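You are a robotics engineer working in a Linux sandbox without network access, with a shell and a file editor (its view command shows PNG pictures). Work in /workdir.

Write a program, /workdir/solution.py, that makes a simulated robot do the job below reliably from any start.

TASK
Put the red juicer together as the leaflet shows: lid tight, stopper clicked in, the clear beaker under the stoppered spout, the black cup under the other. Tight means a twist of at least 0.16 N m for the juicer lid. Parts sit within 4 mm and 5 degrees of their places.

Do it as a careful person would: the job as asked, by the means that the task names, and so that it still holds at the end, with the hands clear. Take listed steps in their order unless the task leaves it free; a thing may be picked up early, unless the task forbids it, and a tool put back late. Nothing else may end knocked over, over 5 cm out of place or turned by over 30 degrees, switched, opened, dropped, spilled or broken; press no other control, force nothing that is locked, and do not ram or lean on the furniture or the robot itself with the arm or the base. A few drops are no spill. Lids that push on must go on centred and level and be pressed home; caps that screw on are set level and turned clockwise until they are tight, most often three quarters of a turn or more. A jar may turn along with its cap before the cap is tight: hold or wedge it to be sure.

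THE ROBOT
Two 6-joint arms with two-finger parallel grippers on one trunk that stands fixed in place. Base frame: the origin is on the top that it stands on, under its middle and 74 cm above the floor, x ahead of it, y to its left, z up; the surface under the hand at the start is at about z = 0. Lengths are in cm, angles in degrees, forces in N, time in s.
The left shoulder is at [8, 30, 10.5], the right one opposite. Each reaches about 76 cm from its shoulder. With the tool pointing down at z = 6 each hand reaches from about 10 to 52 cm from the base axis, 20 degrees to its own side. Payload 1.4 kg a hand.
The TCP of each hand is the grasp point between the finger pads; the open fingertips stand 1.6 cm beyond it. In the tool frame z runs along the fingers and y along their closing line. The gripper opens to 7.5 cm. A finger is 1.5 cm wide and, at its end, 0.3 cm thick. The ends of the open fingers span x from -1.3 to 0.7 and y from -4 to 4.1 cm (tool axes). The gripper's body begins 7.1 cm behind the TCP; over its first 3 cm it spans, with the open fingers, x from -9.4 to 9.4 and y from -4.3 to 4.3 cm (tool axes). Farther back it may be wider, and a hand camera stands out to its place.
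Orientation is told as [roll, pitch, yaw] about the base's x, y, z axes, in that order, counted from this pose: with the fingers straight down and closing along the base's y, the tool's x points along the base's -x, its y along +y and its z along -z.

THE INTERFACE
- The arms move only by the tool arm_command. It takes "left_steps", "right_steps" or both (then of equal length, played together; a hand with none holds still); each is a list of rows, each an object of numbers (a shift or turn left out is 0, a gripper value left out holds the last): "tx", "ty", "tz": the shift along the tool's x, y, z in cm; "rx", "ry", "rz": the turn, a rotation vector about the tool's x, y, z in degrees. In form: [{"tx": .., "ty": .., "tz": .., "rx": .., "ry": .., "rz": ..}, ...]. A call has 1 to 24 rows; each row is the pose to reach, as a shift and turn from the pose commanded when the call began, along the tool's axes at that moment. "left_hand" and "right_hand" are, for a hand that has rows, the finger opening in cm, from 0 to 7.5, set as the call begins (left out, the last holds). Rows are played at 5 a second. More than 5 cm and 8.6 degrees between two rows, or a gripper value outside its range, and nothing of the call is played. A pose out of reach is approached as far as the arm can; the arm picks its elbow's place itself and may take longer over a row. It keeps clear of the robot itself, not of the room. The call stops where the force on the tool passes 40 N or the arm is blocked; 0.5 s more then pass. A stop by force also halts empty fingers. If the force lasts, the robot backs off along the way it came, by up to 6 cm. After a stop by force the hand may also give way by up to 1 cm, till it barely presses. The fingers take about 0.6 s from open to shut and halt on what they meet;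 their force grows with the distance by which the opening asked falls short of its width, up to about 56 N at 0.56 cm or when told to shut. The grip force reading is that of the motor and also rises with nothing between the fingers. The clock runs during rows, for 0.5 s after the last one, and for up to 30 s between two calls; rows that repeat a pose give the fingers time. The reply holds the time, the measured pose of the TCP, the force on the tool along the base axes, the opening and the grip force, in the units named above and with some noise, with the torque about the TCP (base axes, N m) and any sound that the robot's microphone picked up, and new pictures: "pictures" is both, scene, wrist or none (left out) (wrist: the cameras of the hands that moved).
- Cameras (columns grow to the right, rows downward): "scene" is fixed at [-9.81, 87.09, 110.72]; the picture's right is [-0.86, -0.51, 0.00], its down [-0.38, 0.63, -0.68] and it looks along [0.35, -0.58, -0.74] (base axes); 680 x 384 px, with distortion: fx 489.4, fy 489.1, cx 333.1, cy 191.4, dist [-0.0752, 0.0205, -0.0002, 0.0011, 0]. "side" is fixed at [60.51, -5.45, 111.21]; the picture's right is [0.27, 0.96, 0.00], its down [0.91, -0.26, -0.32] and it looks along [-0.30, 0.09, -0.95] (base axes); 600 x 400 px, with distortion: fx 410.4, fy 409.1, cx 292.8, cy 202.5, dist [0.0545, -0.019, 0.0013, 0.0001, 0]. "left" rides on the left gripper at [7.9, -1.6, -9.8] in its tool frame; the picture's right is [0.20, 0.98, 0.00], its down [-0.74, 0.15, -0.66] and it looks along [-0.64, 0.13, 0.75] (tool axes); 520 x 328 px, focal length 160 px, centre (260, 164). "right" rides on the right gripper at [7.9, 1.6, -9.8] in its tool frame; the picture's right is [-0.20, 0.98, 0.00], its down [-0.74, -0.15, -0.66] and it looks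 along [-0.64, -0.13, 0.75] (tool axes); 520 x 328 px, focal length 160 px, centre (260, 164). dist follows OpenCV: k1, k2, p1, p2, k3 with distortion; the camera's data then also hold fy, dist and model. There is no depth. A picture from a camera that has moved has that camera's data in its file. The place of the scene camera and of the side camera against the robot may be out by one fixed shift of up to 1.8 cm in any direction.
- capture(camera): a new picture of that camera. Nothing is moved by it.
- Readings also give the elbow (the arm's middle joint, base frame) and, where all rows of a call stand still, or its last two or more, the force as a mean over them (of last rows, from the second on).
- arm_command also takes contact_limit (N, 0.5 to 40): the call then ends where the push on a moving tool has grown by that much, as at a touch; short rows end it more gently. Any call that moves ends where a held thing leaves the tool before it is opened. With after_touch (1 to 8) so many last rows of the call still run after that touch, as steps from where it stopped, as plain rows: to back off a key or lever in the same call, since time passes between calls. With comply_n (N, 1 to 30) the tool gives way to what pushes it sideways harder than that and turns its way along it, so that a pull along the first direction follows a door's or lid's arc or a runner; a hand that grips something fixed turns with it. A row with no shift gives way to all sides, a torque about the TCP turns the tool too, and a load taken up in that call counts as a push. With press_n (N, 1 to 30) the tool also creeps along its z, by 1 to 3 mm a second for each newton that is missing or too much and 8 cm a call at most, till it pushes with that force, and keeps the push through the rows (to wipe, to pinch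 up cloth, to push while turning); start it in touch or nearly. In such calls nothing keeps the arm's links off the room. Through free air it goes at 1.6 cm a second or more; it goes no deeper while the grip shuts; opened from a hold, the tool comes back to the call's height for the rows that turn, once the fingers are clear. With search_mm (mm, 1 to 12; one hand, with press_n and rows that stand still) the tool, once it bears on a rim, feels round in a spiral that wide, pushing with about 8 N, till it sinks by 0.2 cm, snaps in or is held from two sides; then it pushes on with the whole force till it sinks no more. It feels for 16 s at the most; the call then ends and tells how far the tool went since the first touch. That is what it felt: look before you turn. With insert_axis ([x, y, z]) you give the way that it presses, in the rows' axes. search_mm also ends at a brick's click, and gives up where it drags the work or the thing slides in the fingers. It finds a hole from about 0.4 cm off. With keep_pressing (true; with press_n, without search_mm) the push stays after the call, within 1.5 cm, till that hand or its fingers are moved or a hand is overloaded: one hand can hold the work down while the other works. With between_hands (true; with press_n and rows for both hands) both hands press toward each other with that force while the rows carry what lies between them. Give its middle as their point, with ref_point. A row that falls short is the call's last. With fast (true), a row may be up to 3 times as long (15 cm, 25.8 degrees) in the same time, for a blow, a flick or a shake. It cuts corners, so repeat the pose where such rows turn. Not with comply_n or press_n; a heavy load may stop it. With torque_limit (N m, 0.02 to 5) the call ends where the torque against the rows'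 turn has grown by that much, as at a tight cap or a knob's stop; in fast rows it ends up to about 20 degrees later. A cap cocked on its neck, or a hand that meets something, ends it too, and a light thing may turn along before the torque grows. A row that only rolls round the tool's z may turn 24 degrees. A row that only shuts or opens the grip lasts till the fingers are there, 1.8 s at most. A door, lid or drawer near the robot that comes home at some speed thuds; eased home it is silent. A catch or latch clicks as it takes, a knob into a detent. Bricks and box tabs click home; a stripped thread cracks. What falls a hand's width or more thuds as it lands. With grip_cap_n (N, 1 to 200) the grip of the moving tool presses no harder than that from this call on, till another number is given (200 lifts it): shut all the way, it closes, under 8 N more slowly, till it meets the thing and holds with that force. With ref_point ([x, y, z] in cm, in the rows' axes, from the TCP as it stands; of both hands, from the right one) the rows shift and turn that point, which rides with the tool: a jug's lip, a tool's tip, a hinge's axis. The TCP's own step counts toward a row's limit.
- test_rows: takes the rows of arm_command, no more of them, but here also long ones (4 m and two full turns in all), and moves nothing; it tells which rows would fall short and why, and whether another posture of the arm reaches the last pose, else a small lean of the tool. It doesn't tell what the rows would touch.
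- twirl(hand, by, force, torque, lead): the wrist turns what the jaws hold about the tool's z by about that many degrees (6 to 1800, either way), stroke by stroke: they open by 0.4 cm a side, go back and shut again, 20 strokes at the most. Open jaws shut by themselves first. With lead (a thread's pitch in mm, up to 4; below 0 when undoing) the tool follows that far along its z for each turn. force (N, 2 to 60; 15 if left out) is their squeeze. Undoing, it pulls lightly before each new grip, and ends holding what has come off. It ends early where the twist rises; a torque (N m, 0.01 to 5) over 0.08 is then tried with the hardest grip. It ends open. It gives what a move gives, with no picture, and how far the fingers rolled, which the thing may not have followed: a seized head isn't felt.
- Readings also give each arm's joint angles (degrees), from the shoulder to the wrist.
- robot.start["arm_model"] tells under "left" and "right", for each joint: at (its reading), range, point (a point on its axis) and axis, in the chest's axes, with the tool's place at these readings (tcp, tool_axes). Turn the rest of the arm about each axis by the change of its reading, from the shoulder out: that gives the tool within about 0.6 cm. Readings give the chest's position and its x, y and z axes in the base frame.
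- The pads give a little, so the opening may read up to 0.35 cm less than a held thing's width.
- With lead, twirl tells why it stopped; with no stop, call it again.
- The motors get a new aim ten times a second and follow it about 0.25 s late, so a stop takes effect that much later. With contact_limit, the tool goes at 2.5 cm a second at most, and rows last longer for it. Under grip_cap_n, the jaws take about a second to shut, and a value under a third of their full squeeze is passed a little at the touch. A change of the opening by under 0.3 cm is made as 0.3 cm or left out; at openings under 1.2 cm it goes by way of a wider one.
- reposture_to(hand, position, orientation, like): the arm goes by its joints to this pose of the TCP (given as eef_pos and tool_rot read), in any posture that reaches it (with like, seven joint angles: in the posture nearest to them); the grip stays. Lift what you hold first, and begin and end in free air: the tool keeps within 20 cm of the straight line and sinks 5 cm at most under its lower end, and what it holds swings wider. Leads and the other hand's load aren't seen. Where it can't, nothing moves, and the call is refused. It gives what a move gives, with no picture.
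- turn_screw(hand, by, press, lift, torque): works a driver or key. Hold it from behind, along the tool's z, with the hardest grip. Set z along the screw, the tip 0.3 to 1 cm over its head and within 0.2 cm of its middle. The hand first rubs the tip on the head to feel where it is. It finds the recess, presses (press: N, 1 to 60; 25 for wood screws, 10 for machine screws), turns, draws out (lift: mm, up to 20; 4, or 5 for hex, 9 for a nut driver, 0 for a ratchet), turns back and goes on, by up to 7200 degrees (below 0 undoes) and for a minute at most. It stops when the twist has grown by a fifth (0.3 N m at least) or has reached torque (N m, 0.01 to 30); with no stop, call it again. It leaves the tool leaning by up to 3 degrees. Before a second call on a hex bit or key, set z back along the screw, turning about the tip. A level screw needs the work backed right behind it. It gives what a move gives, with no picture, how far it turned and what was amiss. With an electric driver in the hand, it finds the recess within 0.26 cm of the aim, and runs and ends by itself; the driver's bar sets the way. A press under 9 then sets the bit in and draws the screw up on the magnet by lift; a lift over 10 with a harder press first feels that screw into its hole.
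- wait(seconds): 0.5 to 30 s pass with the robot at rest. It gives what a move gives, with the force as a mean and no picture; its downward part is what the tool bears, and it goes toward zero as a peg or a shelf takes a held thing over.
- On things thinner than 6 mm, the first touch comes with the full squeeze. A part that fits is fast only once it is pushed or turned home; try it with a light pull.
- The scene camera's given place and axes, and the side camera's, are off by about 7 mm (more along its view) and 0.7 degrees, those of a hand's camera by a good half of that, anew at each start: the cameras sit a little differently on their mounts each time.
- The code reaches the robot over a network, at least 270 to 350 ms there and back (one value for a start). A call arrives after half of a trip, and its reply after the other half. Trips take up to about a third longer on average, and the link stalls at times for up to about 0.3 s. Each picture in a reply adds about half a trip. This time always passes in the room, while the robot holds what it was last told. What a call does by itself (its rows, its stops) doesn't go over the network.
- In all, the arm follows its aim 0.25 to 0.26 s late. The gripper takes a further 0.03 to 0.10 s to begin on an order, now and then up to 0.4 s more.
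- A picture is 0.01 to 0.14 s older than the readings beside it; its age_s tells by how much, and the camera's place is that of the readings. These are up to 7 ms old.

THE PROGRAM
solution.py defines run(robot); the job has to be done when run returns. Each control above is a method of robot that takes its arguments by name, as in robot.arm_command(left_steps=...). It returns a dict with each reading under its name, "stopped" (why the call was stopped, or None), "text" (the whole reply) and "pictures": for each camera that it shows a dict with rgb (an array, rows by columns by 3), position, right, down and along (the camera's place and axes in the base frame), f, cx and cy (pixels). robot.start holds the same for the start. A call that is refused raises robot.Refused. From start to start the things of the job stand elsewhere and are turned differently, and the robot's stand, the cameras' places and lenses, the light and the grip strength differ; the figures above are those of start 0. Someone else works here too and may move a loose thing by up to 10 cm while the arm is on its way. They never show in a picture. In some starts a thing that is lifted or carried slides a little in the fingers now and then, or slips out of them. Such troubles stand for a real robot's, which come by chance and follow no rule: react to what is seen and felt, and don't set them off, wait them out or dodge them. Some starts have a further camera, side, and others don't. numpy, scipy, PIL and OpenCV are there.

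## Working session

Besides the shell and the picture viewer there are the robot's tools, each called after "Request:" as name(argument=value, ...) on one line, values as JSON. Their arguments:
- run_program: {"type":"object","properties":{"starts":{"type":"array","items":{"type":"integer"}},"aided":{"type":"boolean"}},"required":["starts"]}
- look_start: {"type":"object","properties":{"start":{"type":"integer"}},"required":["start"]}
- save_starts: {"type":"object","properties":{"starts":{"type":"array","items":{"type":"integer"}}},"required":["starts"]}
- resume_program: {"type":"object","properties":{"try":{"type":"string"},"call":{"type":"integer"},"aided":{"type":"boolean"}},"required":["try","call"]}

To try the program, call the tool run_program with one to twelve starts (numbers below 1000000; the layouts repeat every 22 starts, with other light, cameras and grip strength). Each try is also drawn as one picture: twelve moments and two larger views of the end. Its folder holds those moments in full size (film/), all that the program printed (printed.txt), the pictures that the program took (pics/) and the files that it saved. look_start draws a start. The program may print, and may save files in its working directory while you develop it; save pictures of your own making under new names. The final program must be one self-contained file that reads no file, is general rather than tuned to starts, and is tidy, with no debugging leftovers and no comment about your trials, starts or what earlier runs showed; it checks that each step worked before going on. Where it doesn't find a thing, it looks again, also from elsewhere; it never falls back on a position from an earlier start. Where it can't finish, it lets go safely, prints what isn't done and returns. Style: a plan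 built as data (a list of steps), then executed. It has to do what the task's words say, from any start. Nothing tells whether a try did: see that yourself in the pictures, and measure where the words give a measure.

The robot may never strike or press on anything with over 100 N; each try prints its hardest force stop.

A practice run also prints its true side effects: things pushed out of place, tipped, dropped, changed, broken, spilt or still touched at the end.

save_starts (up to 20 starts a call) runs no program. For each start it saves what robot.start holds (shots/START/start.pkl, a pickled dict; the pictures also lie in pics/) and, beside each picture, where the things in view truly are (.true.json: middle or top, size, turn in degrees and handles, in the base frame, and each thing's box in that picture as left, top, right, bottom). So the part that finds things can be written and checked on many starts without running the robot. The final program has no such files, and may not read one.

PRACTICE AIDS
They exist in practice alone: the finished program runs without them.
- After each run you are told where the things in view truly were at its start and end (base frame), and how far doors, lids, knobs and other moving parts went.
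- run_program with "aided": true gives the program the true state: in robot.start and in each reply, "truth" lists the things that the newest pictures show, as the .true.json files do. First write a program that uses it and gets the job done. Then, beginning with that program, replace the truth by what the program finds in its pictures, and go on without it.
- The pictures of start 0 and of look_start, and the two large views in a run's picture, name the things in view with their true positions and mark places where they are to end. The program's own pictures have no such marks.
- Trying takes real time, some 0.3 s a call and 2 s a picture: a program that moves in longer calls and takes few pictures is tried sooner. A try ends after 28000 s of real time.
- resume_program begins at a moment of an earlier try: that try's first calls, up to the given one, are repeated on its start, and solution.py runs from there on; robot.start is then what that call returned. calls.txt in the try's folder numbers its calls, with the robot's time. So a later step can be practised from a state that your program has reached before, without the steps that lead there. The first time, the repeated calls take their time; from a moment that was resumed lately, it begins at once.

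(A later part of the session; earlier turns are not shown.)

```bash
cd /workdir; cat src/planning.py src/belief.py
```

```text
from functools import cache
from itertools import product
from scipy.sparse.csgraph import dijkstra
from scipy.spatial.distance import cdist
from kinematics import *
# --- cut ---

# ----------------------------------------------------------------------------------------
# Free space, paths and the choice of grips.
# ----------------------------------------------------------------------------------------

FAR = 3.0                           # clearances are told up to here
HEADINGS = np.arange(0, 360, 10.0)
TILTS = np.arange(10, 81, 5.0)
SIDESTEPS = np.array(list(product((0, -1, 1), repeat=3)))


class Failure(Exception):
    """A step did not work out."""


def gaps(tree, points, radii):
    return tree.query(points, eps=0.05, distance_upper_bound=FAR + radii.max())[0] - radii


def cramp(rooms):
    """A cost that grows as the gaps to the obstacles close."""
    return (1.5 / np.maximum(rooms + 0.1, 0.1) - 1.5 / (FAR + 0.1)).sum(-1)


def shortest_route(nodes, passable):
    """The nodes that lead from the first one to the second; legs are only tried when they are needed."""
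    lengths, tried = cdist(nodes, nodes) ** 1.1 + 30, {}
    while len(tried) < 400:
        before, route = dijkstra(lengths, indices=1, return_predecessors=True)[1], [0]
        if before[0] < 0:
            break
        while route[-1] != 1:
            route.append(before[route[-1]])
        for a, b in zip(route, route[1:]):
            if not tried.get((a, b)) and not tried.setdefault((a, b), passable(nodes[a], nodes[b])):
                lengths[a, b] = lengths[b, a] = 0
                break
        else:
            return list(nodes[route])
    return None


class Space:
    """What one arm has to keep clear of: the table, parts, clutter, the mast and the other arm."""

    def __init__(self, chain, parts, clutter, other_arm, mishaps):
        self.chain, self.parts, self.clutter, self.mishaps = chain, parts, clutter, mishaps
        self.robot = np.vstack([MAST_SPHERES + (0, 0, 0, 1), other_arm + (0, 0, 0, 3)])

    def gaps_to_things(self, spheres):
        """For each set of spheres, its narrowest gap to the clutter and to each part."""
        points, radii = spheres[..., :3], spheres[..., 3]
        rooms = [gaps(self.clutter, points, radii + 1.2).min(-1)]
        for name, frame in self.parts.items():
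            part, local, room = PARTS[name], apply(inverse(frame), points), np.full(radii.shape, FAR)
            near = ((np.hypot(local[..., 0], local[..., 1]) < part.radius + FAR + radii)
                    & (np.abs(local[..., 2] - part.height / 2) < part.height / 2 + FAR + radii))
            if near.any():
                room[near] = gaps(part.tree, local[near], radii[near])
            rooms.append(room.min(-1))
        return np.minimum(np.stack(rooms, axis=-1), FAR)

    def clearances(self, joints, opening, load=None):
        """For each posture, the gap to each obstacle; load is a held part's name and pose in the tool."""
        tools = self.chain.forward(joints)[0]
        hand = self.chain.hand_spheres(tools, opening)
        if load:
            skin = apply(load[1], PARTS[load[0]].skin)
            hand = np.concatenate([hand, carried(tools, np.insert(skin, 3, 0.4, axis=1))], axis=1)
        spheres = np.concatenate([hand, self.chain.link_spheres(joints)], axis=1)
        rooms = [(spheres[..., 2] - spheres[..., 3]).min(1)]
        for mine, theirs in ((spheres, self.robot), (hand, self.chain.column + (0, 0, 0, 1.6))):
            flat = mine.reshape(-1, 4)
            apart = (cdist(flat[:, :3], theirs[:, :3]) - theirs[:, 3]).min(1) - flat[:, 3]
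            rooms.append(apart.reshape(len(mine), -1).min(1))
        return np.c_[np.minimum(np.transpose(rooms), FAR), self.gaps_to_things(spheres)]

    def strain(self, tools, opening, least=0.2, load=None):
        """How cramped each series of tool poses is for the arm; infinite where it cannot be played."""
        joints = self.chain.solve(tools)
        leeway = self.chain.leeway(joints).min(1)
        cost = np.where(leeway > 4, (np.maximum(30 - leeway, 0) / 12) ** 2, np.inf)
        for mishap in self.mishaps:
            apart = ((tools - mishap)[..., :3, :] * (3, 3, 3, 0.25)) ** 2
            cost += 5 * np.exp(-apart.sum((-1, -2)).min(1) / 2)
        rooms = np.full((len(tools), len(self.parts) + 4), FAR)
        for postures in np.swapaxes(joints, 0, 1):
            live = np.isfinite(cost) & (rooms.min(1) > least)
            if live.any():
                rooms[live] = np.minimum(rooms[live], self.clearances(postures[live], opening, load))
        return np.where(rooms.min(1) > least, cost + cramp(rooms), np.inf)

    def escape(self, posture, opening, load):
        """Postures that lead in small steps from a cramped one to where there is more room."""
        steps, shifts = [posture], np.outer((0.5, 1), SIDESTEPS).reshape(2, -1, 3)
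        for _ in range(12):
            options = self.chain.solve(shifted(self.chain.forward(steps[-1])[0], shifts))
            halfway, whole = (cramp(self.clearances(postures, opening, load)) for postures in options)
            cost = halfway + whole + np.maximum(12 - self.chain.leeway(options[1]), 0)
            if cost.min() > cost[0] - 0.03:
                break
            steps.append(options[1, cost.argmin()])
        return steps

    def path(self, start, goal, opening, load=None):
        """Postures that lead from start to goal along straight lines of the joints, or None."""
        route = self.route(start, goal, opening, load, ((0, 2.9), (0, 1.7)))
        if route is None:
            first, last = (self.escape(end, opening, load) for end in (start, goal))
            route = self.route(first.pop(), last.pop(), opening, load, ((0, 1.7), (300, 1.7), (300, 0.8), (300, 0.4)))
            return route and [*first, *route, *reversed(last)]
        return route

    def route(self, start, goal, opening, load, trials):
        """A way between two postures; each trial names a number of random stops and a margin."""
        ends = np.array([start, goal])
        tools, rooms = self.chain.forward(ends)[0], self.clearances(ends, opening, load)
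        leeway = min(3, self.chain.leeway(ends).min() - 1)

        def free(postures):
            away = cdist(self.chain.forward(postures)[0][:, :3, 3], tools[:, :3, 3])
            needed = np.minimum(margin, (rooms - 0.25 + 0.15 * away[..., None]).min(1))
            return (self.clearances(postures, opening, load) > needed).all(1) & (self.chain.leeway(postures) > leeway)

        def passable(a, b):
            postures = np.linspace(a, b, int(np.abs(a - b).max() / 2) + 9)[1:-1]
            return all(free(postures[first::7]).all() for first in (3, 0, 6, 1, 5, 2, 4))

        drawn = [shifted(tools @ pose(-back * UP), rise * UP) for back, rise in ((0, 5), (0, 12), (0, 20), (6, 1), (6, 8))]
        folded = [ends + (0, -lift, bend, 0, 0, 0) for lift, bend in ((12, 0), (25, 0), (25, 15), (40, 15))]
        plain = np.vstack([*self.chain.solve(np.array(drawn)), *folded])
        random = np.random.default_rng(0)
        spread = random.normal(size=(300, 6)) * (25, 25, 25, 25, 15, 25) * random.uniform(0.2, 1.3, (300, 1))
        wild = start + np.clip(random.uniform(-0.3, 1.3, (300, 1)), 0, 1) * (goal - start) + spread
        for count, margin in trials:
            nodes = np.vstack([plain, wild[:count]])
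            if route := shortest_route(np.vstack([ends, nodes[free(nodes)]]), passable):
                return route
        return None

    def strains(self, name, frame, way, opening, least):
        """The strain of each grip on a part that moves from a pose along a straight way."""
        result = np.full(awkwardness(name).shape, np.inf)
        usable = np.broadcast_to(np.isfinite(awkwardness(name)).any(-1, keepdims=True), result.shape)
        tools = shifted(frame @ grips(name)[usable][:, None], np.linspace(0, 1, 3)[:, None] * way)
        result[usable] = self.strain(tools, opening, least)
        return result


@cache
def grips(name):
    """Tool poses on a part, by tilt, side of the rim and heading."""
    return np.array([PARTS[name].grip.poses(HEADINGS, tilt) for tilt in TILTS]).reshape(len(TILTS), -1, len(HEADINGS), 4, 4)


@cache
def awkwardness(name):
    """A cost for each grip: infinite where the open hand would meet the part itself or the table under it."""
    part = PARTS[name]
    finger = FINGER_SPHERES + (0, part.grip.opening / 2, 0, 0)
    camera = np.c_[HAND_CAMERA * [(1, 1, 1), (1, -1, 1)], (2.1, 2.1)]
    spheres = carried(grips(name), np.vstack([finger, finger * (1, -1, 1, 1), PALM_SPHERES, camera]))
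    room = np.minimum(gaps(part.tree, spheres[..., :3], spheres[..., 3]).min(-1), 0.6)
    above_table = (spheres[..., 2] - spheres[..., 3]).min(-1)
    return np.where((room > 0.05) & (above_table > 0.5), 5 * (0.6 - room) + TILTS[:, None, None] / 40, np.inf)


def turned(strains, degrees):
    """The strains of the same grips once the part is turned about its axis."""
    return np.roll(strains, -round(degrees / HEADINGS[1]), axis=-1)


def fitting_turns(name):
    """The turns about its own axis that leave a part as it was."""
    return np.arange(0, 360, PARTS[name].period or HEADINGS[1])


def best_grip(name, pickings, placings=None):
    """Of strains by hand for taking and for leaving a part: the least sum, its hand and its grip."""
    options = []
    for hand, picking in pickings.items():
        placing = np.min([turned(placings[hand], turn) for turn in fitting_turns(name)], axis=0) if placings else 0
        total = picking + placing + awkwardness(name)
        options.append((total.min(), hand, grips(name)[np.unravel_index(total.argmin(), total.shape)]))
    return min(options, key=lambda option: option[0])
import copy
from scipy.linalg import block_diag
from planning import *
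# --- cut ---

# ----------------------------------------------------------------------------------------
# What is known of every pose, as one Kalman filter.  The arms' readings are off by some
# degrees, so their errors are estimated along with the cameras' mounts and the parts' places.
# ----------------------------------------------------------------------------------------

STANDING = (1, 1, 0.01, 0.01, 0.01, 1)      # scales the doubt about a thing that rests on the table


class Belief:
    """The joint covariance of small corrections to all its members."""

    def __init__(self):
        self.members, self.covariance = [], np.zeros((0, 0))

    def enrol(self, member, deviations):
        member.slots = np.arange(len(deviations)) + len(self.covariance)
        self.members.append(member)
        self.covariance = block_diag(self.covariance, np.diag(deviations ** 2))

    def loosen(self, slots, deviations, kept=1.0):
        """Keep only a share of what is known about some corrections, and add fresh doubt."""
        self.covariance[slots] *= kept
        self.covariance[:, slots] *= kept
        self.covariance[slots, slots] += np.square(deviations)

    def doubt(self, jacobian):
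        return jacobian @ self.covariance @ jacobian.T

    def update(self, jacobian, prior, twist, posterior=None):
        """Take in that a twist with the prior covariance came out as given, with the posterior."""
        gain = self.covariance @ jacobian.T @ np.linalg.inv(prior)
        for member in self.members:
            member.correct(gain[member.slots] @ twist)
        if posterior is not None:
            self.covariance -= gain @ (prior - posterior) @ gain.T
            self.covariance = (self.covariance + self.covariance.T) / 2


class Frame:
    """An uncertain pose that rides on a parent: a tool, another frame, or None for the room."""

    def __init__(self, belief, parent, local, deviations):
        self.belief, self.parent, self.local = belief, parent, local
        belief.enrol(self, deviations)

    @property
    def pose(self):
        return self.parent.pose @ self.local if self.parent else self.local

    def jacobian(self):
        """How the corrections move this frame, as twists about the room's origin."""
        result = self.parent.jacobian() if self.parent else np.zeros((6, len(self.belief.covariance)))
        result[:, self.slots] = adjoint(self.pose)
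        return result

    def correct(self, change):
        self.local = twisted(self.local, change)

    def reset(self, parent, local, deviations):
        self.parent, self.local = parent, local
        self.belief.loosen(self.slots, deviations, kept=0)

    def loosen(self, deviations):
        """Allow for a small move; a thing on the table stays upright on it."""
        self.belief.loosen(self.slots, deviations * (1 if self.parent else STANDING))

    def rides_on(self, frames):
        return self in frames or (isinstance(self.parent, Frame) and self.parent.rides_on(frames))

    def ride_on(self, parent):
        """Change the parent, keeping the pose and all that is known about it."""
        rows, covariance = relative_jacobian(self, parent), self.belief.covariance
        self.parent, self.local = parent, inverse(parent.pose) @ self.pose if parent else self.pose
        covariance[self.slots] = rows @ covariance
        covariance[:, self.slots] = covariance @ rows.T

    def frozen(self):
        """A frame that stays where this one is now, and shares its doubt."""
        twin = Frame(self.belief, self, np.eye(4), np.zeros(6))
        twin.ride_on(None)
        return twin

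    def doubt(self, observer=None):
        """The covariance of this frame's twist against an observer, or against the room."""
        return self.belief.doubt(relative_jacobian(self, observer))


class Tool:
    """Where a tool truly is, given where its motors say that it is."""
    OFFSETS, STAND, PLAY = slice(0, 6), slice(6, 12), slice(12, 18)
    SAG = np.radians([0, 0, 0, 0.6, 0.9, 0.64])       # for each N m of load
    PLAY_SPREAD = spreads(0.1, 0.25)                    # what the model misses; it fades with travel

    def __init__(self, belief, chain, reading):
        self.belief, self.chain, self.reading = belief, chain, reading
        self.errors = np.r_[np.zeros(6), 0, 0, -0.5, 0, np.radians(-0.9), 0, np.zeros(6)]
        belief.enrol(self, np.r_[np.radians([0.4, 0.5, 0.5, 3, 1.5, 2]), spreads((1.2, 0.8, 0.8), (0.3, 0.5, 0.01)),
                                 self.PLAY_SPREAD])

    @property
    def pose(self):
        return self.truly(self.reading)

    def posture(self, reading):
        """The true joint angles, and the pose of the arm's stand against its nominal place."""
        joints, foot = self.chain.solve(reading), pose(self.chain.foot)
        stand = twisted(foot, self.errors[self.STAND]) @ inverse(foot)
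        return joints + np.degrees(self.errors[self.OFFSETS] + self.SAG * self.chain.wrist_loads(joints)), stand

    def truly(self, reading):
        joints, stand = self.posture(reading)
        return twisted(stand @ self.chain.forward(joints)[0], self.errors[self.PLAY])

    def reading_for(self, target):
        """The reading at which the tool truly has the target pose."""
        reading = self.chain.forward(self.true_chain().solve(target) - np.degrees(self.errors[self.OFFSETS]))[0]
        for _ in range(3):
            reading = reading @ inverse(self.truly(reading)) @ target
        return reading

    def true_chain(self):
        """The arm's chain with its foot and joint limits where they truly are."""
        chain = copy.copy(self.chain)
        chain.foot = chain.foot + self.errors[self.STAND][:3]
        chain.limits = chain.limits + np.degrees(self.errors[self.OFFSETS])[:, None]
        return chain

    def jacobian(self):
        joints, stand = self.posture(self.reading)
        points, axes = self.chain.axes(joints)
        result = np.zeros((6, len(self.belief.covariance)))
        result[:, self.slots] = np.hstack([adjoint(stand) @ np.vstack([np.cross(points, axes).T, axes.T]),
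                                           adjoint(stand @ pose(self.chain.foot)), adjoint(self.pose)])
        return result

    def correct(self, change):
        self.errors = self.errors + change

    def moved_to(self, reading):
        kept = np.exp(-np.linalg.norm(twist_between(self.reading, reading) / spreads(25, 60)))
        self.errors[self.PLAY] *= kept
        self.belief.loosen(self.slots[self.PLAY], self.PLAY_SPREAD * np.sqrt(1 - kept ** 2), kept)
        self.reading = reading


def relative_jacobian(frame, observer):
    """How the corrections move a frame against an observer, as twists in its own axes."""
    return adjoint(inverse(frame.pose)) @ (frame.jacobian() - (observer.jacobian() if observer else 0))
```

```bash
cd /workdir; cat src/vision.py src/finding.py
```

```text
import cv2
from functools import cached_property
from belief import *
# --- cut ---

# ----------------------------------------------------------------------------------------
# Pictures, and fitting the parts' outlines to the edges in them.
# ----------------------------------------------------------------------------------------

EDGE_BIAS = 0.22                    # pixels by which an edge shows up on its dark side
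DIRECTIONS = 16
MODEL_ERROR = np.diag(spreads(0.03, 0.15) ** 2)


def camera_pose(data):
    left, _, right = np.linalg.svd(np.transpose([data["right"], data["down"], data["along"]]))
    return pose(data["position"], left @ right)


class Picture:
    """An undistorted picture, scaled so that the table is white, and the frame it was taken from."""

    def __init__(self, data, camera):
        self.camera, self.eye = camera, camera.pose
        self.focal, self.centre = data["f"], np.array([data["cx"], data["cy"]]) - 0.5
        image = data["rgb"].astype(np.float32)
        if "dist" in data:
            lens, ideal = (np.array([[self.focal, 0, self.centre[0]], [0, fy, self.centre[1]], [0, 0, 1]])
                           for fy in (data["fy"], self.focal))
            maps = cv2.initUndistortRectifyMap(lens, np.array(data["dist"]), None, ideal, image.shape[1::-1], cv2.CV_32F)
            image = cv2.remap(image, *maps, cv2.INTER_CUBIC, borderMode=cv2.BORDER_REPLICATE)
        grey = image[np.ptp(image, axis=2) < 0.3 * image.max(2)]
        white = np.median(grey[grey.sum(1) >= np.percentile(grey.sum(1), 60)], axis=0)
        self.image = cv2.GaussianBlur(image / white, (0, 0), 0.7)
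        self.size = np.array(image.shape[1::-1])
        self.hidden = np.pad(np.zeros(self.size[::-1] - 6, np.uint8), 3, constant_values=1)

    def refresh(self):
        """Take over what has been learnt about the camera's pose."""
        self.eye = self.camera.pose

    def slack(self):
        """By how many cm a place on the table may be off in this picture."""
        distance = self.eye[2, 3] / max(-self.eye[2, 2], 0.6)
        moves = adjoint(pose(-distance * UP))[:2]
        return np.sqrt(np.trace(moves @ self.camera.doubt() @ moves.T))

    def project(self, points, frames=np.eye(4)):
        """Pixels and depths of points in the room, or in one or more frames."""
        local = apply(inverse(self.eye) @ frames, points)
        return local[..., :2] / np.maximum(local[..., 2:], 0.5) * self.focal + self.centre, local[..., 2]

    def rays(self, pixels):
        return unit(np.c_[(pixels - self.centre) / self.focal, np.ones(len(pixels))]) @ self.eye[:3, :3].T

    def indices(self, pixels):
        """The rows and columns of the nearest pixels."""
        columns, rows = (np.clip(pixels[..., k] + 0.5, 0, self.size[k] - 1).astype(int) for k in (0, 1))
        return rows, columns

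    def covers(self, pixels):
        return self.hidden[self.indices(pixels)] == 0

    def shows(self, points):
        pixels, depths = self.project(points)
        return (depths > 2) & self.covers(pixels)

    def hide_hull(self, corners, border=9):
        outline = cv2.convexHull(self.project(corners)[0].round().astype(np.int32))
        cv2.fillConvexPoly(self.hidden, outline, 1)
        cv2.polylines(self.hidden, [outline], True, 1, border)

    def hide_spheres(self, spheres):
        corners = unit(np.array([(x, y, z) for x in (-1, 0, 1) for y in (-1, 0, 1) for z in (-1, 0, 1)]))
        for sphere in spheres[self.project(spheres[:, :3])[1] > spheres[:, 3] + 2]:
            self.hide_hull(sphere[:3] + sphere[3] * corners)

    def without(self, scene):
        """The same picture with the parts of a scene hidden."""
        self.refresh()
        rest = copy.copy(self)
        rest.hidden, rest.edge_distances = self.hidden.copy(), self.edge_distances
        for name, frame in scene.items():
            if self.project(PARTS[name].skin, frame)[1].min() > 2:
                for solid in PARTS[name].solids:
                    rest.hide_hull(apply(frame, solid.corners), 3)
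        return rest

    def gradient(self):
        """How fast the blue rises to the right and downward; every paint is darker in it than the table."""
        return [cv2.Sobel(self.image[..., 2], cv2.CV_32F, *order) / 8 for order in ((1, 0), (0, 1))]

    @cached_property
    def edge_distances(self):
        """Quarter pixels to the nearest strong and faint edge, for each direction of brightening."""
        across, down = self.gradient()
        slope, angle = np.hypot(across, down), np.arctan2(down, across)
        kinds = slope > 0.035, (slope > 0.013) & (cv2.dilate(slope, np.ones((3, 3))) < 0.08)
        ways = [np.cos(angle - np.float32(2 * np.pi * k / DIRECTIONS)) > 0.9 for k in range(DIRECTIONS)]
        return np.array([[cv2.convertScaleAbs(cv2.distanceTransform(np.uint8(~(kind & way)), cv2.DIST_L2, 3).clip(0, 63), alpha=4)
                          for way in ways] for kind in kinds])

    def off_edge(self, pixels, normals, faint):
        """How many pixels each expected edge lies from the nearest one of its kind and direction."""
        ways = np.round(np.arctan2(normals[..., 1], normals[..., 0]) * (DIRECTIONS / (2 * np.pi))).astype(int)
        return self.edge_distances[(np.int_(faint), ways, *self.indices(pixels))] * np.float32(0.25)

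    def nearest_edges(self, pixels, normals, contrasts, reach):
        """How far along its normal each expected edge lies, and how clearly it shows (0 to 1)."""
        steps = np.arange(-reach - 1, reach + 1.01, 0.5)
        spots = (pixels[:, None] + steps[:, None] * normals[:, None]).astype(np.float32)
        colours = cv2.remap(self.image, spots[..., 0], spots[..., 1], cv2.INTER_CUBIC, borderMode=cv2.BORDER_REPLICATE)
        levels = np.einsum("nsc,nc->ns", colours, contrasts / (contrasts ** 2).sum(1, keepdims=True))
        rise = (levels[:, 2:] - levels[:, :-2]) / 0.15
        before, at, after, steps = rise[:, :-2], rise[:, 1:-1], rise[:, 2:], steps[2:-2]
        merit = np.where((at > before) & (at >= after), np.clip(at, 0, 1) * np.exp(-1.4 * (steps / reach) ** 2), 0)
        best = np.arange(len(pixels)), merit.argmax(1)
        between = 0.25 * (before - after)[best] / np.minimum((before - 2 * at + after)[best], -1e-9)
        found = merit[best] > 0.05
        return np.where(found, steps[best[1]] + between + EDGE_BIAS, 0), found * np.clip(at[best], 0, 1) ** 2


def shade(scene, eye, rays):
    """The colours that the parts of a scene (poses by name) give along rays, before white."""
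    reaches, paints = [np.full((len(rays), 1), 1e6)], [(1, 1, 1, 1)]
    for name, frame in scene.items():
        part, start, local = PARTS[name], apply(inverse(frame), eye), rays @ frame[:3, :3]
        near = np.linalg.norm(np.cross(local, part.middle - start), axis=1) < part.span + 0.1
        for solid in part.solids if near.any() else ():
            hits = np.sort(solid.hits(start, local[near]), axis=1)[:, :1 if solid.paint.opacity == 1 else 4]
            reaches.append(np.full((len(rays), hits.shape[1]), np.inf))
            reaches[-1][near] = hits
            paints += [(*solid.paint.colour, solid.paint.opacity)] * hits.shape[1]
    layers = np.array(paints)[np.argsort(np.hstack(reaches), axis=1)[:, :12]]
    light = np.cumprod(np.c_[np.ones(len(rays)), 1 - layers[:, :-1, 3]], axis=1)
    return ((light * layers[..., 3])[..., None] * layers[..., :3]).sum(1)


class Outline:
    """Points on the edges that something should show, in its own frame.

    The tangents run so that the brighter side is on their right in the picture.
    """

    def __init__(self, points, tangents, contrasts):
        self.points, self.tangents, self.contrasts = points, tangents, contrasts
        self.weights = np.minimum(np.linalg.norm(contrasts, axis=1) / 0.4, 1)

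    @classmethod
    def of_part(cls, picture, scene, name, pixels_apart=4, round_only=False):
        frame, eye = scene[name], picture.eye[:3, 3]
        start = apply(inverse(frame), eye)
        pixel = np.linalg.norm(start - PARTS[name].middle) / picture.focal
        solids = [solid for solid in PARTS[name].solids if solid.rough < 1.3 * pixel and (solid.round or not round_only)]
        points, tangents = map(np.vstack, zip(*(solid.outline(start, min(pixels_apart * pixel, 0.6)) for solid in solids)))
        shown = picture.shows(apply(frame, points))
        points, tangents = points[shown], tangents[shown]
        pixels, normals = cls(points, tangents, tangents).seen(picture, frame)
        left, right = np.split(shade(scene, eye, picture.rays(np.vstack([pixels - 0.03 * normals,
                                                                         pixels + 0.03 * normals]))), 2)
        signs = np.where((right - left).sum(1, keepdims=True) < 0, -1, 1)
        clear = np.linalg.norm(right - left, axis=1) > 0.05
        return cls(points[clear], (signs * tangents)[clear], (signs * (right - left))[clear])

    def seen(self, picture, frame):
        """The points' pixels, and the normals there."""
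        pixels = picture.project(apply(frame, self.points))[0]
        ahead = picture.project(apply(frame, self.points + 0.01 * self.tangents))[0]
        return pixels, unit(ahead - pixels)[:, ::-1] * (-1, 1)

    def motion(self, picture, frame):
        """How each pixel moves with a twist of the frame: an array of 2 x 6 matrices."""
        relative = inverse(picture.eye) @ frame
        local = apply(relative, self.points)
        slopes = relative[:2, :3] - (local[:, :2] / local[:, 2:])[..., None] * relative[2, :3]
        slopes *= picture.focal / local[:, 2, None, None]
        return np.concatenate([slopes, np.cross(self.points[:, None], slopes)], axis=2)

    def wander(self, picture, frame, prior):
        """By how many pixels the outline may be off."""
        motion = self.motion(picture, frame)
        return np.sqrt(np.einsum("nij,jk,nik->n", motion, prior, motion).mean())

    def search(self, picture, frame, prior):
        """The twist, within the prior, that lays the strong edges best onto those in the picture."""
        pixels, normals = self.seen(picture, frame)
        faint = self.contrasts[:, 2].max() < 0.3
        chosen = np.flatnonzero(faint | (self.contrasts[:, 2] > 0.3))
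        if len(chosen) < 12:
            return np.zeros(6)
        chosen, root = chosen[::len(chosen) // 250 + 1], np.linalg.cholesky(prior)
        motion = (self.motion(picture, frame)[chosen] @ root).reshape(-1, 6).T
        random = np.random.default_rng(0)
        trials = random.normal(size=(2500, 6)) * random.uniform(0.3, 1.5, (2500, 1))
        for softness in (6, 5, 4, 3, 3, 2, 2, 1.5):
            spots = pixels[chosen] + (trials @ motion).reshape(len(trials), -1, 2)
            merit = np.exp(-picture.off_edge(spots, normals[chosen], faint) / softness).mean(1)
            best = trials[np.argsort(0.003 * (trials ** 2).sum(1) - merit)[:30]]
            a, b, c = best[random.integers(0, 30, (3, 600))]
            trials = np.vstack([best, a + (b - c) / 2 + random.normal(size=a.shape) * 0.015 * softness])
        return root @ best[0]

    def fit(self, picture, frame, prior, twist, reaches=(4, 3, 2, 2)):
        """Refine a twist.  Returns it, its covariance, and the share of the edges that were found."""
        firmness = np.linalg.inv(prior)
        for reach in reaches:
            moved = twisted(frame, twist)
            pixels, normals = self.seen(picture, moved)
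            offsets, clarity = picture.nearest_edges(pixels, normals, self.contrasts, reach)
            slopes, step = np.einsum("ni,nij->nj", normals, self.motion(picture, moved)), np.zeros(6)
            for _ in range(5):
                misses = offsets - slopes @ step
                weights = 0.5 * self.weights * clarity / (1 + (4 * misses / reach) ** 2)
                information = slopes.T @ (slopes * weights[:, None]) + firmness
                step = np.linalg.solve(information, slopes.T @ (weights * offsets) - firmness @ twist)
            twist = twist + step
        agreement = np.average(np.sqrt(clarity) * (np.abs(misses) < 0.9), weights=self.weights)
        return twist, np.linalg.inv(information), agreement
from scipy import ndimage
from vision import *
# --- cut ---

# ----------------------------------------------------------------------------------------
# Searching the whole table for a part.
# ----------------------------------------------------------------------------------------

PITCH = 0.6
GRID = np.stack(np.meshgrid(np.arange(0, 66, PITCH), np.arange(-88, 88, PITCH), 0, indexing="ij"), axis=-1)[:, :, 0]
WITHIN_REACH = np.hypot(GRID[..., 0] - 8, np.abs(GRID[..., 1]) - 30) < 63


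def resemblance(colours, paints):
    """How well colours match paints, from 0 to 1."""
    expected, shading, tinge = (np.float32([getattr(paint, field) for paint in paints])
                                for field in ("colour", "shading", "tinge"))
    seen, known = (np.maximum(values @ np.float32([1, 1, 1]) / 3, 0.08)[..., None] for values in (colours, expected))
    hues = (colours - seen) / seen - (expected - known) / known
    return np.exp(-0.5 * ((np.log(seen / known)[..., 0] / shading) ** 2 + np.square(hues).sum(-1) / (2 * tinge ** 2)))


@dataclass
class Template:
    """How a part's round pieces look from its +x side, in an order that lets the first few points stand for all."""
    edges: np.ndarray
    tangents: np.ndarray
    faint: np.ndarray
    patches: np.ndarray
    paints: list

    def match(self, picture, frames, scales, count):
        """For each pose: how much it looks like the part, and which share of the part can be seen."""
        edges, patches = self.edges[:count], self.patches[:count // 2]
        pixels = picture.project(np.vstack([edges, edges + 0.05 * self.tangents[:count], patches]), frames)[0]
        pixels, ahead, spots = np.split(pixels, [len(edges), 2 * len(edges)], axis=1)
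        misses = picture.off_edge(pixels, (ahead - pixels)[..., ::-1] * np.float32([-1, 1]), self.faint[:count])
        hues = resemblance(picture.image[picture.indices(spots)], self.paints[:count // 2])
        shown, bare = picture.covers(pixels), picture.covers(spots)
        outline = (np.exp(-misses / (0.8 + 0.3 * scales[:, None])) * shown).sum(1) / (shown.sum(1) + count / 24)
        return outline * np.sqrt((hues * bare).sum(1) / (bare.sum(1) + count / 48)), shown.mean(1)


def scattered(points, count):
    """Indices of points, each as far as can be from those before it."""
    chosen, room = [0], np.inf
    while len(chosen) < min(count, len(points)):
        room = np.minimum(room, np.linalg.norm(points - points[chosen[-1]], axis=1))
        chosen.append(room.argmax())
    return np.array(chosen)


@cache
def template(name, elevation):
    axes = euler("y", -elevation) @ np.array([(0, 0, -1), (1, 0, 0), (0, -1, 0)])
    blank = dict(rgb=np.full((200, 200, 3), 200), f=350, cx=100, cy=100)
    camera = Frame(Belief(), None, pose(PARTS[name].middle - 55 * axes[:, 2], axes), np.zeros(6))
    picture, scene = Picture(blank, camera), {name: np.eye(4)}
    outline = Outline.of_part(picture, scene, name, 1.5, round_only=True)
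    rims = picture.project(outline.points)[0]
    faint = outline.contrasts[:, 2] < 0.2
    edges = np.flatnonzero(~faint | (faint.mean() > 0.9))
    edges = edges[scattered(rims[edges], 48)]
    patches, paints = zip(*((point, solid.paint) for solid in PARTS[name].solids if solid.round
                            for point in thinned(solid.surface(0.3), 0.4)))
    pixels = picture.project(patches)[0]
    colours = shade(scene, picture.eye[:3, 3], picture.rays(pixels))
    own = np.array([np.abs(colour - paint.colour).max() < 0.05 if paint.opacity == 1 else colour.min() > 0.62
                    for colour, paint in zip(colours, paints)])
    depth = cKDTree(rims).query(pixels)[0] * own
    inside = np.flatnonzero(depth > min(4, np.percentile(depth[own], 70)))
    inside = inside[scattered(pixels[inside], 24)]
    return Template(outline.points[edges], outline.tangents[edges], faint[edges],
                    np.array(patches)[inside], [paints[index] for index in inside])


def evidence(picture, name):
    """For each place on the grid, how much it looks like the part, and how well it can be seen."""
    likeness, weights = np.zeros((2, *WITHIN_REACH.shape))
    toward = picture.eye[:3, 3] - GRID - PARTS[name].middle
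    scales = picture.focal / np.linalg.norm(toward, axis=-1)
    elevations = 10 * np.round(np.degrees(np.arcsin(unit(toward)[..., 2])) / 10)
    pixels, depths = picture.project(GRID + PARTS[name].middle)
    open_places = WITHIN_REACH & (depths > 8) & (pixels > 0).all(-1) & (pixels < picture.size).all(-1) & (elevations > 10)
    for count in (10, 48):
        for elevation in np.unique(elevations[open_places]):
            group = open_places & (elevations == elevation)
            frames = standing(*GRID[group].T, np.degrees(np.arctan2(toward[group, 1], toward[group, 0])))
            likeness[group], weights[group] = template(name, elevation).match(picture, frames, scales[group], count)
        open_places &= likeness > max(0.08, np.percentile(likeness, 96))
        likeness[~open_places] = 0
    return likeness, weights ** 2 * np.minimum(scales / 4, 1.3)


def yaw_merits(picture, name, place, yaws):
    """For each yaw, how well the pieces that stick out of a part's round body show where they should."""
    solids = PARTS[name].solids
    points, paints = zip(*((point, solid.paint) for solid in solids if not solid.round
                           for point in thinned(solid.surface(0.5), 1.2)))
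    pixels = picture.project(points, standing(*place, yaws))[0]
    rays = picture.rays(pixels.reshape(-1, 2))
    clear = np.all([np.isinf(solid.hits(picture.eye[:3, 3] - place, rays)).all(1)
                    for solid in solids if solid.round and solid.paint.opacity == 1], axis=0)
    matches = resemblance(picture.image[picture.indices(pixels)], paints) - 0.3
    return (matches * (picture.covers(pixels) & clear.reshape(matches.shape))).mean(1)


def candidates(pictures, name, last_seen=None):
    """Yield the likeliest poses of a part on the table, best first, each with its merit."""
    likeness, weights = np.swapaxes([evidence(picture, name) for picture in pictures], 0, 1)
    votes, reaches = likeness * weights, [int(1.8 * picture.slack() / PITCH + 0.5) for picture in pictures]
    pooled = [sum(ndimage.maximum_filter(layer, 2 * reach + 1) for layer, reach in zip(layers, reaches))
              for layers in (votes, weights)]
    merits, yaws = pooled[0] / (pooled[1] + 0.5), np.arange(0, PARTS[name].period or 1, 5)
    if last_seen is not None:
        yaws = yaws + yaw_of(last_seen)
        merits *= np.interp(np.linalg.norm(GRID - last_seen[:3, 3] * (1, 1, 0), axis=-1), (12, 35), (1, 0.5))
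    while merits.max() > 0:
        peak = GRID.reshape(-1, 3)[merits.argmax()]
        steps = np.abs(GRID - peak).max(-1) / PITCH
        nearby = np.array([np.where(steps < reach + 0.5, layer, 0).ravel() for layer, reach in zip(votes, reaches)])
        places, shares = GRID.reshape(-1, 3)[nearby.argmax(1)], nearby.max(1)
        turns = sum(share * yaw_merits(picture, name, place, yaws)
                    for picture, place, share in zip(pictures, places, shares) if share > 0 and len(yaws) > 1)
        yield standing(*places[np.argmax(shares / (np.array(reaches) + 2))], yaws[np.argmax(turns)]), merits.max()
        merits[steps * PITCH < 4] = 0


def clutter_points(pictures, scene):
    """Points of whatever else stands on the table: pictures show them as filled, and none as empty."""
    points = np.stack(np.meshgrid(np.arange(4, 74, 1.5), np.arange(-90, 90, 1.5), np.arange(1, 28, 2.0)), axis=-1)
    filled, empty = np.zeros((2, *points.shape[:-1]))
    for picture in (picture.without(scene) for picture in pictures):
        slope = np.hypot(*picture.gradient())
        plain = cv2.medianBlur(np.uint8((slope < 0.025) & (resemblance(picture.image, [TABLE]) > 0.1)), 3)
        (pixels, depths), seen = picture.project(points), picture.shows(points)
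        room = cv2.distanceTransform(plain, cv2.DIST_L2, 3)[picture.indices(pixels)] * depths / picture.focal
        empty += seen & (room > 0.2 + picture.slack())
        filled += seen & (room < 0.3)
    heights = (points[..., 2] * ((np.cumsum(empty, axis=-1) == 0) & (filled > 1))).max(-1)
    footprints = cKDTree(np.vstack([apply(frame, PARTS[name].skin)[:, :2] for name, frame in scene.items()]))
    apart = footprints.query(points[..., 0, :2])[0]
    solid = (apart > 2) & (heights > 0) & (filled[..., :2].sum(-1) > 2)
    cores = solid & (apart > 4) & (ndimage.convolve(np.int_(solid), np.ones((3, 3), int)) > 2)
    solid &= ndimage.binary_dilation(cores, np.ones((3, 3)))
    heights = (apart > 2) * ndimage.grey_closing(solid * heights, 7)
    return points[points[..., 2] <= heights[..., None]]
```

```bash
cd /workdir; cat src/hands.py src/cell.py
```

```text
from finding import *
# --- cut ---

# ----------------------------------------------------------------------------------------
# One arm with its gripper and camera.  All poses given to it are true poses of the tool.
# ----------------------------------------------------------------------------------------

WIDE_OPEN = 7.5
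ROWS_PER_CALL = 24
BRISK, CARRYING, GENTLE = spreads(4.2, 7.2), spreads(3.2, 5.5), spreads(0.8, 3.0)     # longest rows
PARKED = np.array([-45, -42, 122, 38, 90, 0.0])


def read_pose(reply, side):
    return pose(reply[f"{side}_eef_pos"], euler("xyz", *reply[f"{side}_tool_rot"]) @ TOOL_DOWN)


def mirrored(joints, side):
    """A posture of the left arm, for the arm on the given side."""
    return joints if side == "left" else (joints - (0, 0, 0, 0, 180, 0)) * (-1, 1, 1, 1, -1, -1)


def paced(poses, longest):
    """Indices into finely spaced poses that make rows which start and end slowly."""
    shifts = np.linalg.norm(np.diff(poses[:, :3, 3], axis=0), axis=1)
    turns = np.linalg.norm(turn_of(poses[1:, :3, :3] @ np.swapaxes(poses[:-1, :3, :3], 1, 2)), axis=1)
    effort = np.r_[0, np.cumsum(np.maximum(shifts / longest[0], turns / longest[3]))]
    count = int(effort[-1]) + 3
    speeds = np.minimum(np.minimum(np.arange(count), np.arange(count)[::-1]) / 3 + 1 / 3, 1)
    marks = np.cumsum(speeds) / speeds.sum() * effort[-1]
    return np.minimum(np.searchsorted(effort, marks), len(poses) - 1)


class Hand:
    def __init__(self, robot, side, belief):
        self.robot, self.side, self.belief = robot, side, belief
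        self.aim = read_pose(robot.start, side)         # the pose last commanded, as the motors count
        self.tool = Tool(belief, Chain(side, robot.start), self.aim)
        self.mount = inverse(self.aim) @ camera_pose(robot.start["pictures"][side])
        self.camera = Frame(belief, self.tool, self.mount, spreads(0.3, 0.35))
        self.opening, self.twist, self.sounds = robot.start[f"{side}_grip_width"], 0.0, ""
        self.load = None                                # the name of the part that it carries
        self.mishaps = []                               # poses at which a step has failed

    @property
    def pose(self):
        return self.tool.pose

    @property
    def joints(self):
        return self.tool.true_chain().solve(self.pose)

    def spheres(self, joints=None):
        """Rough spheres around the whole arm, as it stands or in a given posture."""
        chain = self.tool.true_chain()
        joints = self.joints if joints is None else joints
        fingers = beads((-1, 0, -2), (-4, 0, -6), 6.0)
        return np.vstack([carried(chain.forward(joints)[0], np.vstack([fingers, chain.palm])),
                          chain.link_spheres(joints), chain.column])

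    def command(self, readings, origin, opening=None, **options):
        """Play rows that lead from an origin to the given poses.  Returns whether they were cut short."""
        steps = inverse(origin) @ np.array(readings)
        rows = np.c_[steps[:, :3, 3], np.degrees(turn_of(steps))].tolist()
        options[f"{self.side}_steps"] = [dict(zip(("tx", "ty", "tz", "rx", "ry", "rz"), row)) for row in rows]
        if opening is not None:
            options[f"{self.side}_hand"] = float(np.clip(opening, 0, WIDE_OPEN))
        try:
            reply = self.robot.arm_command(**options)
        except self.robot.Refused as refusal:
            raise Failure(f"a move of the {self.side} hand was refused ({refusal})") from refusal
        self.tool.moved_to(read_pose(reply, self.side))
        self.opening, self.twist = reply[f"{self.side}_grip_width"], reply[f"{self.side}_moment"][2]
        self.sounds += str(reply.get("heard") or "")
        stopped = reply["stopped"] or ""
        short = bool(stopped) or any("out of reach" in key for key in reply)
        self.aim = self.tool.reading if short else self.aim @ steps[-1]
        if "left the tool" in stopped:
            name, self.load = self.load or "grip", None
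            raise Failure(f"the {self.side} hand lost the {name}")
        if stopped and not options.keys() & {"torque_limit", "search_mm"}:
            raise Failure(stopped)
        return short

    def follow(self, poses, **options):
        """Move through true poses, counted from where the tool has got to."""
        readings, origin = [self.tool.reading_for(target) for target in poses], self.tool.reading
        for first in range(0, len(readings), ROWS_PER_CALL):
            batch = readings[first:first + ROWS_PER_CALL]
            if self.command(batch, origin, **options):
                return True
            origin = batch[-1]
        return False

    def glide(self, *targets, pace=GENTLE):
        """Move along straight lines through poses."""
        legs = [(start, twist_between(start, end)) for start, end in zip((self.pose, *targets), targets)]
        poses = np.array([nudged(start, share * twist) for start, twist in legs for share in np.linspace(0, 1, 100)])
        self.follow(poses[paced(poses, pace)])

    def swing(self, postures, **options):
        """Move through free air along straight lines of the joints."""
        joints = np.vstack([np.linspace(a, b, int(6 * np.abs(a - b).max()) + 2)
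                            for a, b in zip(postures, postures[1:])])
        poses = self.tool.true_chain().forward(joints)[0]
        self.follow(poses[paced(poses, CARRYING if self.load else BRISK)], **options)
        self.aim = self.tool.reading

    def settle(self, target, point=(0, 0, 0)):
        """Work off what friction leaves between the tool and a target; returns whether it got near.

        What counts most is the place of a point that rides with the tool.
        """
        for _ in range(4):
            miss = twist_between(self.pose @ pose(point), target @ pose(point))
            if (np.abs(miss) > spreads(0.1, 0.7)).any():
                self.follow([target])
        self.aim = self.tool.reading
        return self.is_at(target, spreads(0.55, 4))

    def is_at(self, target, within):
        return (np.abs(twist_between(self.pose, target)) < within).all()

    def lean(self, target, rows=2):
        """Go toward a near pose while in touch with something, without building up side force.

        The command is set beyond the target by the present lag, within bounds.
        """
        lag = np.clip(twist_between(self.tool.reading, self.aim), -spreads(0.4, 1.2), spreads(0.4, 1.2))
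        self.aim_at(nudged(self.tool.reading_for(target), lag), rows)

    def aim_at(self, reading, rows):
        twist = twist_between(self.aim, reading)
        rows = max(rows, int(np.abs(twist / CARRYING).max() * 1.8) + 1)
        return self.command([nudged(self.aim, share * twist) for share in np.linspace(0, 1, rows + 1)[1:]], self.aim)

    def relax(self):
        """Take back the push of a command that lies beyond where the tool has got to."""
        self.aim_at(self.tool.reading, 2)

    def feel_round(self, millimetres):
        """Press down lightly and spiral outward till the held part sinks."""
        self.command([self.aim] * 2, self.aim, press_n=4, search_mm=millimetres, insert_axis=(-self.pose[2, :3]).tolist())
        self.aim = self.tool.reading

    def set_fingers(self, opening, force=200):
        self.command([self.aim] * 2, self.aim, opening, grip_cap_n=force)

    def capture(self):
        """A picture from the hand's camera, with the hand's own shape hidden."""
        data = self.robot.capture(camera=self.side)["pictures"][self.side]
        self.tool.moved_to(camera_pose(data) @ inverse(self.mount))
        picture = Picture(data, self.camera)
        self.hide_from(picture)
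        return picture

    def hide_from(self, picture):
        for piece in FINGER:
            for side in (-1, 1):
                picture.hide_hull(apply(self.pose, (np.array(piece) + (0, self.opening / 2, 0)) * (1, side, 1)))
        for xs, ys, zs in (((-9.2, 0.7), (-6.2, 6.2), (-8, -6.3)), ((-8.5, 0), (-4.5, 4.5), (-13, -8))):
            picture.hide_hull(apply(self.pose, [(x, y, z) for x in xs for y in ys for z in zs]))

    def check_mount(self, picture):
        """Learn from the open fingers' edges how the camera sits on the hand."""
        points, tangents = along_lines(FINGER_EDGES[:, 0], FINGER_EDGES[:, 1], 0.1)
        points = points + (0, self.opening / 2, 0)
        outline = Outline(np.vstack([points, points * (1, -1, 1)]), np.vstack([tangents, tangents * (-1, 1, -1)]),
                          np.full((2 * len(points), 3), 0.7))
        outline.weights *= 0.3
        jacobian = relative_jacobian(self.tool, self.camera)
        prior = self.belief.doubt(jacobian) + MODEL_ERROR
        twist, posterior, agreement = outline.fit(picture, self.pose, prior, outline.search(picture, self.pose, prior))
        if agreement > 0.7:
            self.belief.update(jacobian, prior, twist, posterior)
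        picture.refresh()
from itertools import islice
from hands import *
# --- cut ---

# ----------------------------------------------------------------------------------------
# The work cell: both hands, the cameras, and what is known of the parts and of the clutter.
# ----------------------------------------------------------------------------------------

PLAUSIBLE = 0.2                     # likeness from which a place is worth a closer look
CONFIRMED = 0.5                     # share of a part's expected edges that proves it to be there
MISSING = 0.35                      # share under which it may have gone
VANTAGES = np.array([standing(yaw=heading) @ pose(axes=euler("y", -tilt) @ TOOL_DOWN @ euler("z", roll)) @ pose((1, 0, -back))
                     for heading in range(0, 360, 20) for tilt in (20, 35, 50, 65)
                     for roll in (-90, 0, 90) for back in (13, 22)])


class Cell:
    def __init__(self, robot):
        self.robot, self.belief = robot, Belief()
        self.hands = [Hand(robot, side, self.belief) for side in SIDES]
        self.cameras = {name: Frame(self.belief, None, camera_pose(data), spreads(1.2, 0.7))
                        for name, data in robot.start["pictures"].items() if name not in SIDES}
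        self.things, self.clutter = {}, cKDTree(np.empty((0, 3)))
        self.screwed = 0.0              # degrees by which the lid has been turned on its thread

    def other(self, hand):
        return self.hands[hand is self.hands[0]]

    def pose_of(self, name):
        """A part's pose; None stands for the table."""
        return self.things[name].pose if name else np.eye(4)

    def scene(self, *without):
        """The poses of the parts, less the named ones and those that ride on them."""
        gone = [self.things[name] for name in without if name in self.things]
        return {name: thing.pose for name, thing in self.things.items() if not thing.rides_on(gone)}

    def less(self, names):
        """The cell as it would be without some loose parts."""
        rest = copy.copy(self)
        rest.things = {name: thing for name, thing in self.things.items() if name not in names}
        return rest

    def loose(self):
        """The parts that stand on the table."""
        return [name for name, thing in self.things.items() if thing.parent is None]

    def bottom_of(self, name):
        """The part on the table that a part rides on, or that it is."""
        return next((other for other in self.loose() if name not in self.scene(other)), name)

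    def put(self, name, on, frame, deviations):
        """Take a part to have this pose in the room, and to rest on another one or on the table."""
        parent, local = self.things.get(on), inverse(self.pose_of(on)) @ frame
        if not parent:
            local, deviations = standing(*frame[:2, 3], 0, yaw_of(frame)), deviations * STANDING
        if name in self.things:
            self.things[name].reset(parent, local, deviations)
        else:
            self.things[name] = Frame(self.belief, parent, local, deviations)

    # -- seeing ---------------------------------------------------------------------------

    def hide_robot(self, picture, holder=None):
        picture.hide_spheres(np.vstack([MAST_SPHERES] + [
            hand.tool.chain.column if hand is holder else hand.spheres() for hand in self.hands]))
        return picture

    def hand_picture(self, hand, lasting=False):
        """A picture from a hand's camera; a lasting one can still be used once the hand has moved."""
        picture = self.hide_robot(hand.capture(), hand)
        if lasting:
            if hand.opening > WIDE_OPEN - 0.2:
                hand.check_mount(picture)
            picture.camera = hand.camera.frozen()
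        return picture

    def fixed_pictures(self, reply=None):
        """A picture from each fixed camera: a new one, or the one in a reply."""
        return [self.hide_robot(Picture((reply or self.robot.capture(camera=name))["pictures"][name], camera))
                for name, camera in self.cameras.items()]

    def track(self, picture, name):
        """Refine a part's pose from a picture.  Returns how well it shows there; None if out of sight."""
        picture.refresh()
        thing, scene = self.things[name], self.scene()
        outline = Outline.of_part(picture, scene, name)
        if outline.weights.sum() < 6:
            return None
        jacobian = relative_jacobian(thing, picture.camera)
        prior, twist = self.belief.doubt(jacobian) + MODEL_ERROR, np.zeros(6)
        if outline.wander(picture, thing.pose, prior) > 1.5:
            twist = outline.search(picture, thing.pose, prior)
            outline = Outline.of_part(picture, {**scene, name: twisted(thing.pose, twist)}, name)
            if outline.weights.sum() < 6:
                return 0.0
        twist, posterior, agreement = outline.fit(picture, thing.pose, prior, twist)
        if agreement > CONFIRMED and twist @ np.linalg.solve(prior, twist) < 40:
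            self.belief.update(jacobian, prior, twist, posterior)
            return agreement
        return min(agreement, CONFIRMED)

    def confirms(self, picture, name):
        return (self.track(picture, name) or 0) > CONFIRMED

    def study(self, picture, within=45):
        """Track the parts near a camera, those that look largest first; returns how well each shows."""
        distances = {name: np.linalg.norm(apply(frame, PARTS[name].middle) - picture.eye[:3, 3])
                     for name, frame in self.scene().items()}
        names = sorted(distances, key=lambda name: distances[name] / PARTS[name].span)
        agreements = {name: self.track(picture, name) for name in names if distances[name] < within}
        return {name: agreement for name, agreement in agreements.items() if agreement is not None}

    def look(self, hand, name=None):
        """Look with a hand's camera; returns the parts that it confirms.  A named one is searched for."""
        picture = self.hand_picture(hand)
        seen = {part for part, agreement in self.study(picture).items() if agreement > CONFIRMED}
        if name and name not in seen:
            self.things[name].loosen(spreads(0.6, 5))
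            if self.confirms(picture, name):
                seen.add(name)
        return seen

    def find(self, name, pictures):
        """Search the table for a part, and confirm it by its outline.  Returns whether it was found."""
        known = self.pose_of(name) if name in self.things else None
        rests = [picture.without(self.scene(name)) for picture in pictures]
        pictures = sorted(pictures, key=Picture.slack)
        for frame, merit in islice(candidates(rests, name, known), 3):
            if merit < PLAUSIBLE:
                break
            self.put(name, None, frame, spreads(pictures[0].slack() + 0.8, 6))
            agreements = [self.track(picture, name) for picture in pictures]
            agreements = [agreement for agreement in agreements if agreement is not None]
            if agreements and np.percentile(agreements, 75) > CONFIRMED:
                return True
        if known is None:
            self.things.pop(name, None)
        else:
            self.put(name, None, known, spreads(0.3, 2))
        return False

    def review(self):
        """Check the table with the fixed cameras, and follow up the parts that have been moved."""
        pictures = self.fixed_pictures()
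        reports = [self.study(picture, np.inf) for picture in pictures]
        for name in self.loose():
            if max((report[name] for report in reports if name in report), default=1) < MISSING:
                self.find(name, pictures)

    def views(self, point, count=3):
        """Yield new pictures of a point, each time from another side."""
        sights = []
        for _ in range(count):
            options = [(*self.vantage(hand, point, sights), hand) for hand in self.hands if not hand.load]
            cost, target, hand = min(options, key=lambda option: option[0])
            if np.isinf(cost):
                return
            if not self.other(hand).load:
                self.park(self.other(hand))
            self.travel(hand, target, WIDE_OPEN)
            sights.append(unit(hand.camera.pose[:3, 3] - point))
            yield [self.hand_picture(hand, lasting=True), *self.fixed_pictures()]

    def vantage(self, hand, point, sights):
        """The cost and the pose of a hand's best view of a point, away from the sights tried before."""
        space, tools = self.space(hand, parked=not self.other(hand).load), shifted(VANTAGES, point)
        tools = tools[tools[:, 2, 3] > 16]
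        eyes = apply(tools, hand.mount[None, :3, 3])[:, 0]
        line = np.linspace(point + 8 * unit(eyes - point), eyes, 8, axis=1)
        blocked = space.gaps_to_things(np.insert(line, 3, 1.0, axis=-1)).min(1) < 0
        repeated = np.max([unit(eyes - point) @ sight for sight in sights] + [0 * blocked + 0.5], axis=0)
        cost = (space.strain(tools[:, None], WIDE_OPEN, 2) + 8 * np.abs(unit(eyes - point)[:, 2] - 0.65)
                + np.linalg.norm(eyes - point, axis=1) / 8 + 10 * blocked + 20 * repeated)
        return cost.min(), tools[cost.argmin()]

    def locate(self, name):
        """Find a part that is not where it was thought to be."""
        place, pictures = self.pose_of(name)[:3, 3] * (1, 1, 0), []
        for fresh in self.views(place + PARTS[name].middle):
            for picture in fresh:
                self.study(picture)
            pictures = [picture for picture in pictures if picture.camera not in self.cameras.values()] + fresh
            if self.find(name, pictures):
                return
        raise Failure(f"the {name} is not to be found standing on the table")

    # -- moving ---------------------------------------------------------------------------

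    def space(self, hand, scene=None, parked=False):
        """The room for one hand, with the other one where it is or parked."""
        other = self.other(hand)
        spheres = other.spheres(mirrored(PARKED, other.side) if parked else None)
        return Space(hand.tool.true_chain(), self.scene() if scene is None else scene, self.clutter, spheres,
                     hand.mishaps)

    def travel(self, hand, target, opening=None):
        """Take the hand through free air to a pose."""
        for _ in range(3):
            space = self.space(hand, self.scene(hand.load))
            load = hand.load and (hand.load, self.things[hand.load].local)
            postures = space.path(hand.joints, space.chain.solve(target), max(hand.opening, opening or 0), load)
            if postures is None:
                break
            hand.swing(postures, opening=opening)
            if hand.is_at(target, spreads(2.5, 10)):
                return
        raise Failure(f"the {hand.side} hand has no free way")

    def park(self, hand):
        target = hand.tool.true_chain().forward(mirrored(PARKED, hand.side))[0]
        if np.linalg.norm(target[:3, 3] - hand.pose[:3, 3]) > 4:
            self.travel(hand, target)
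```

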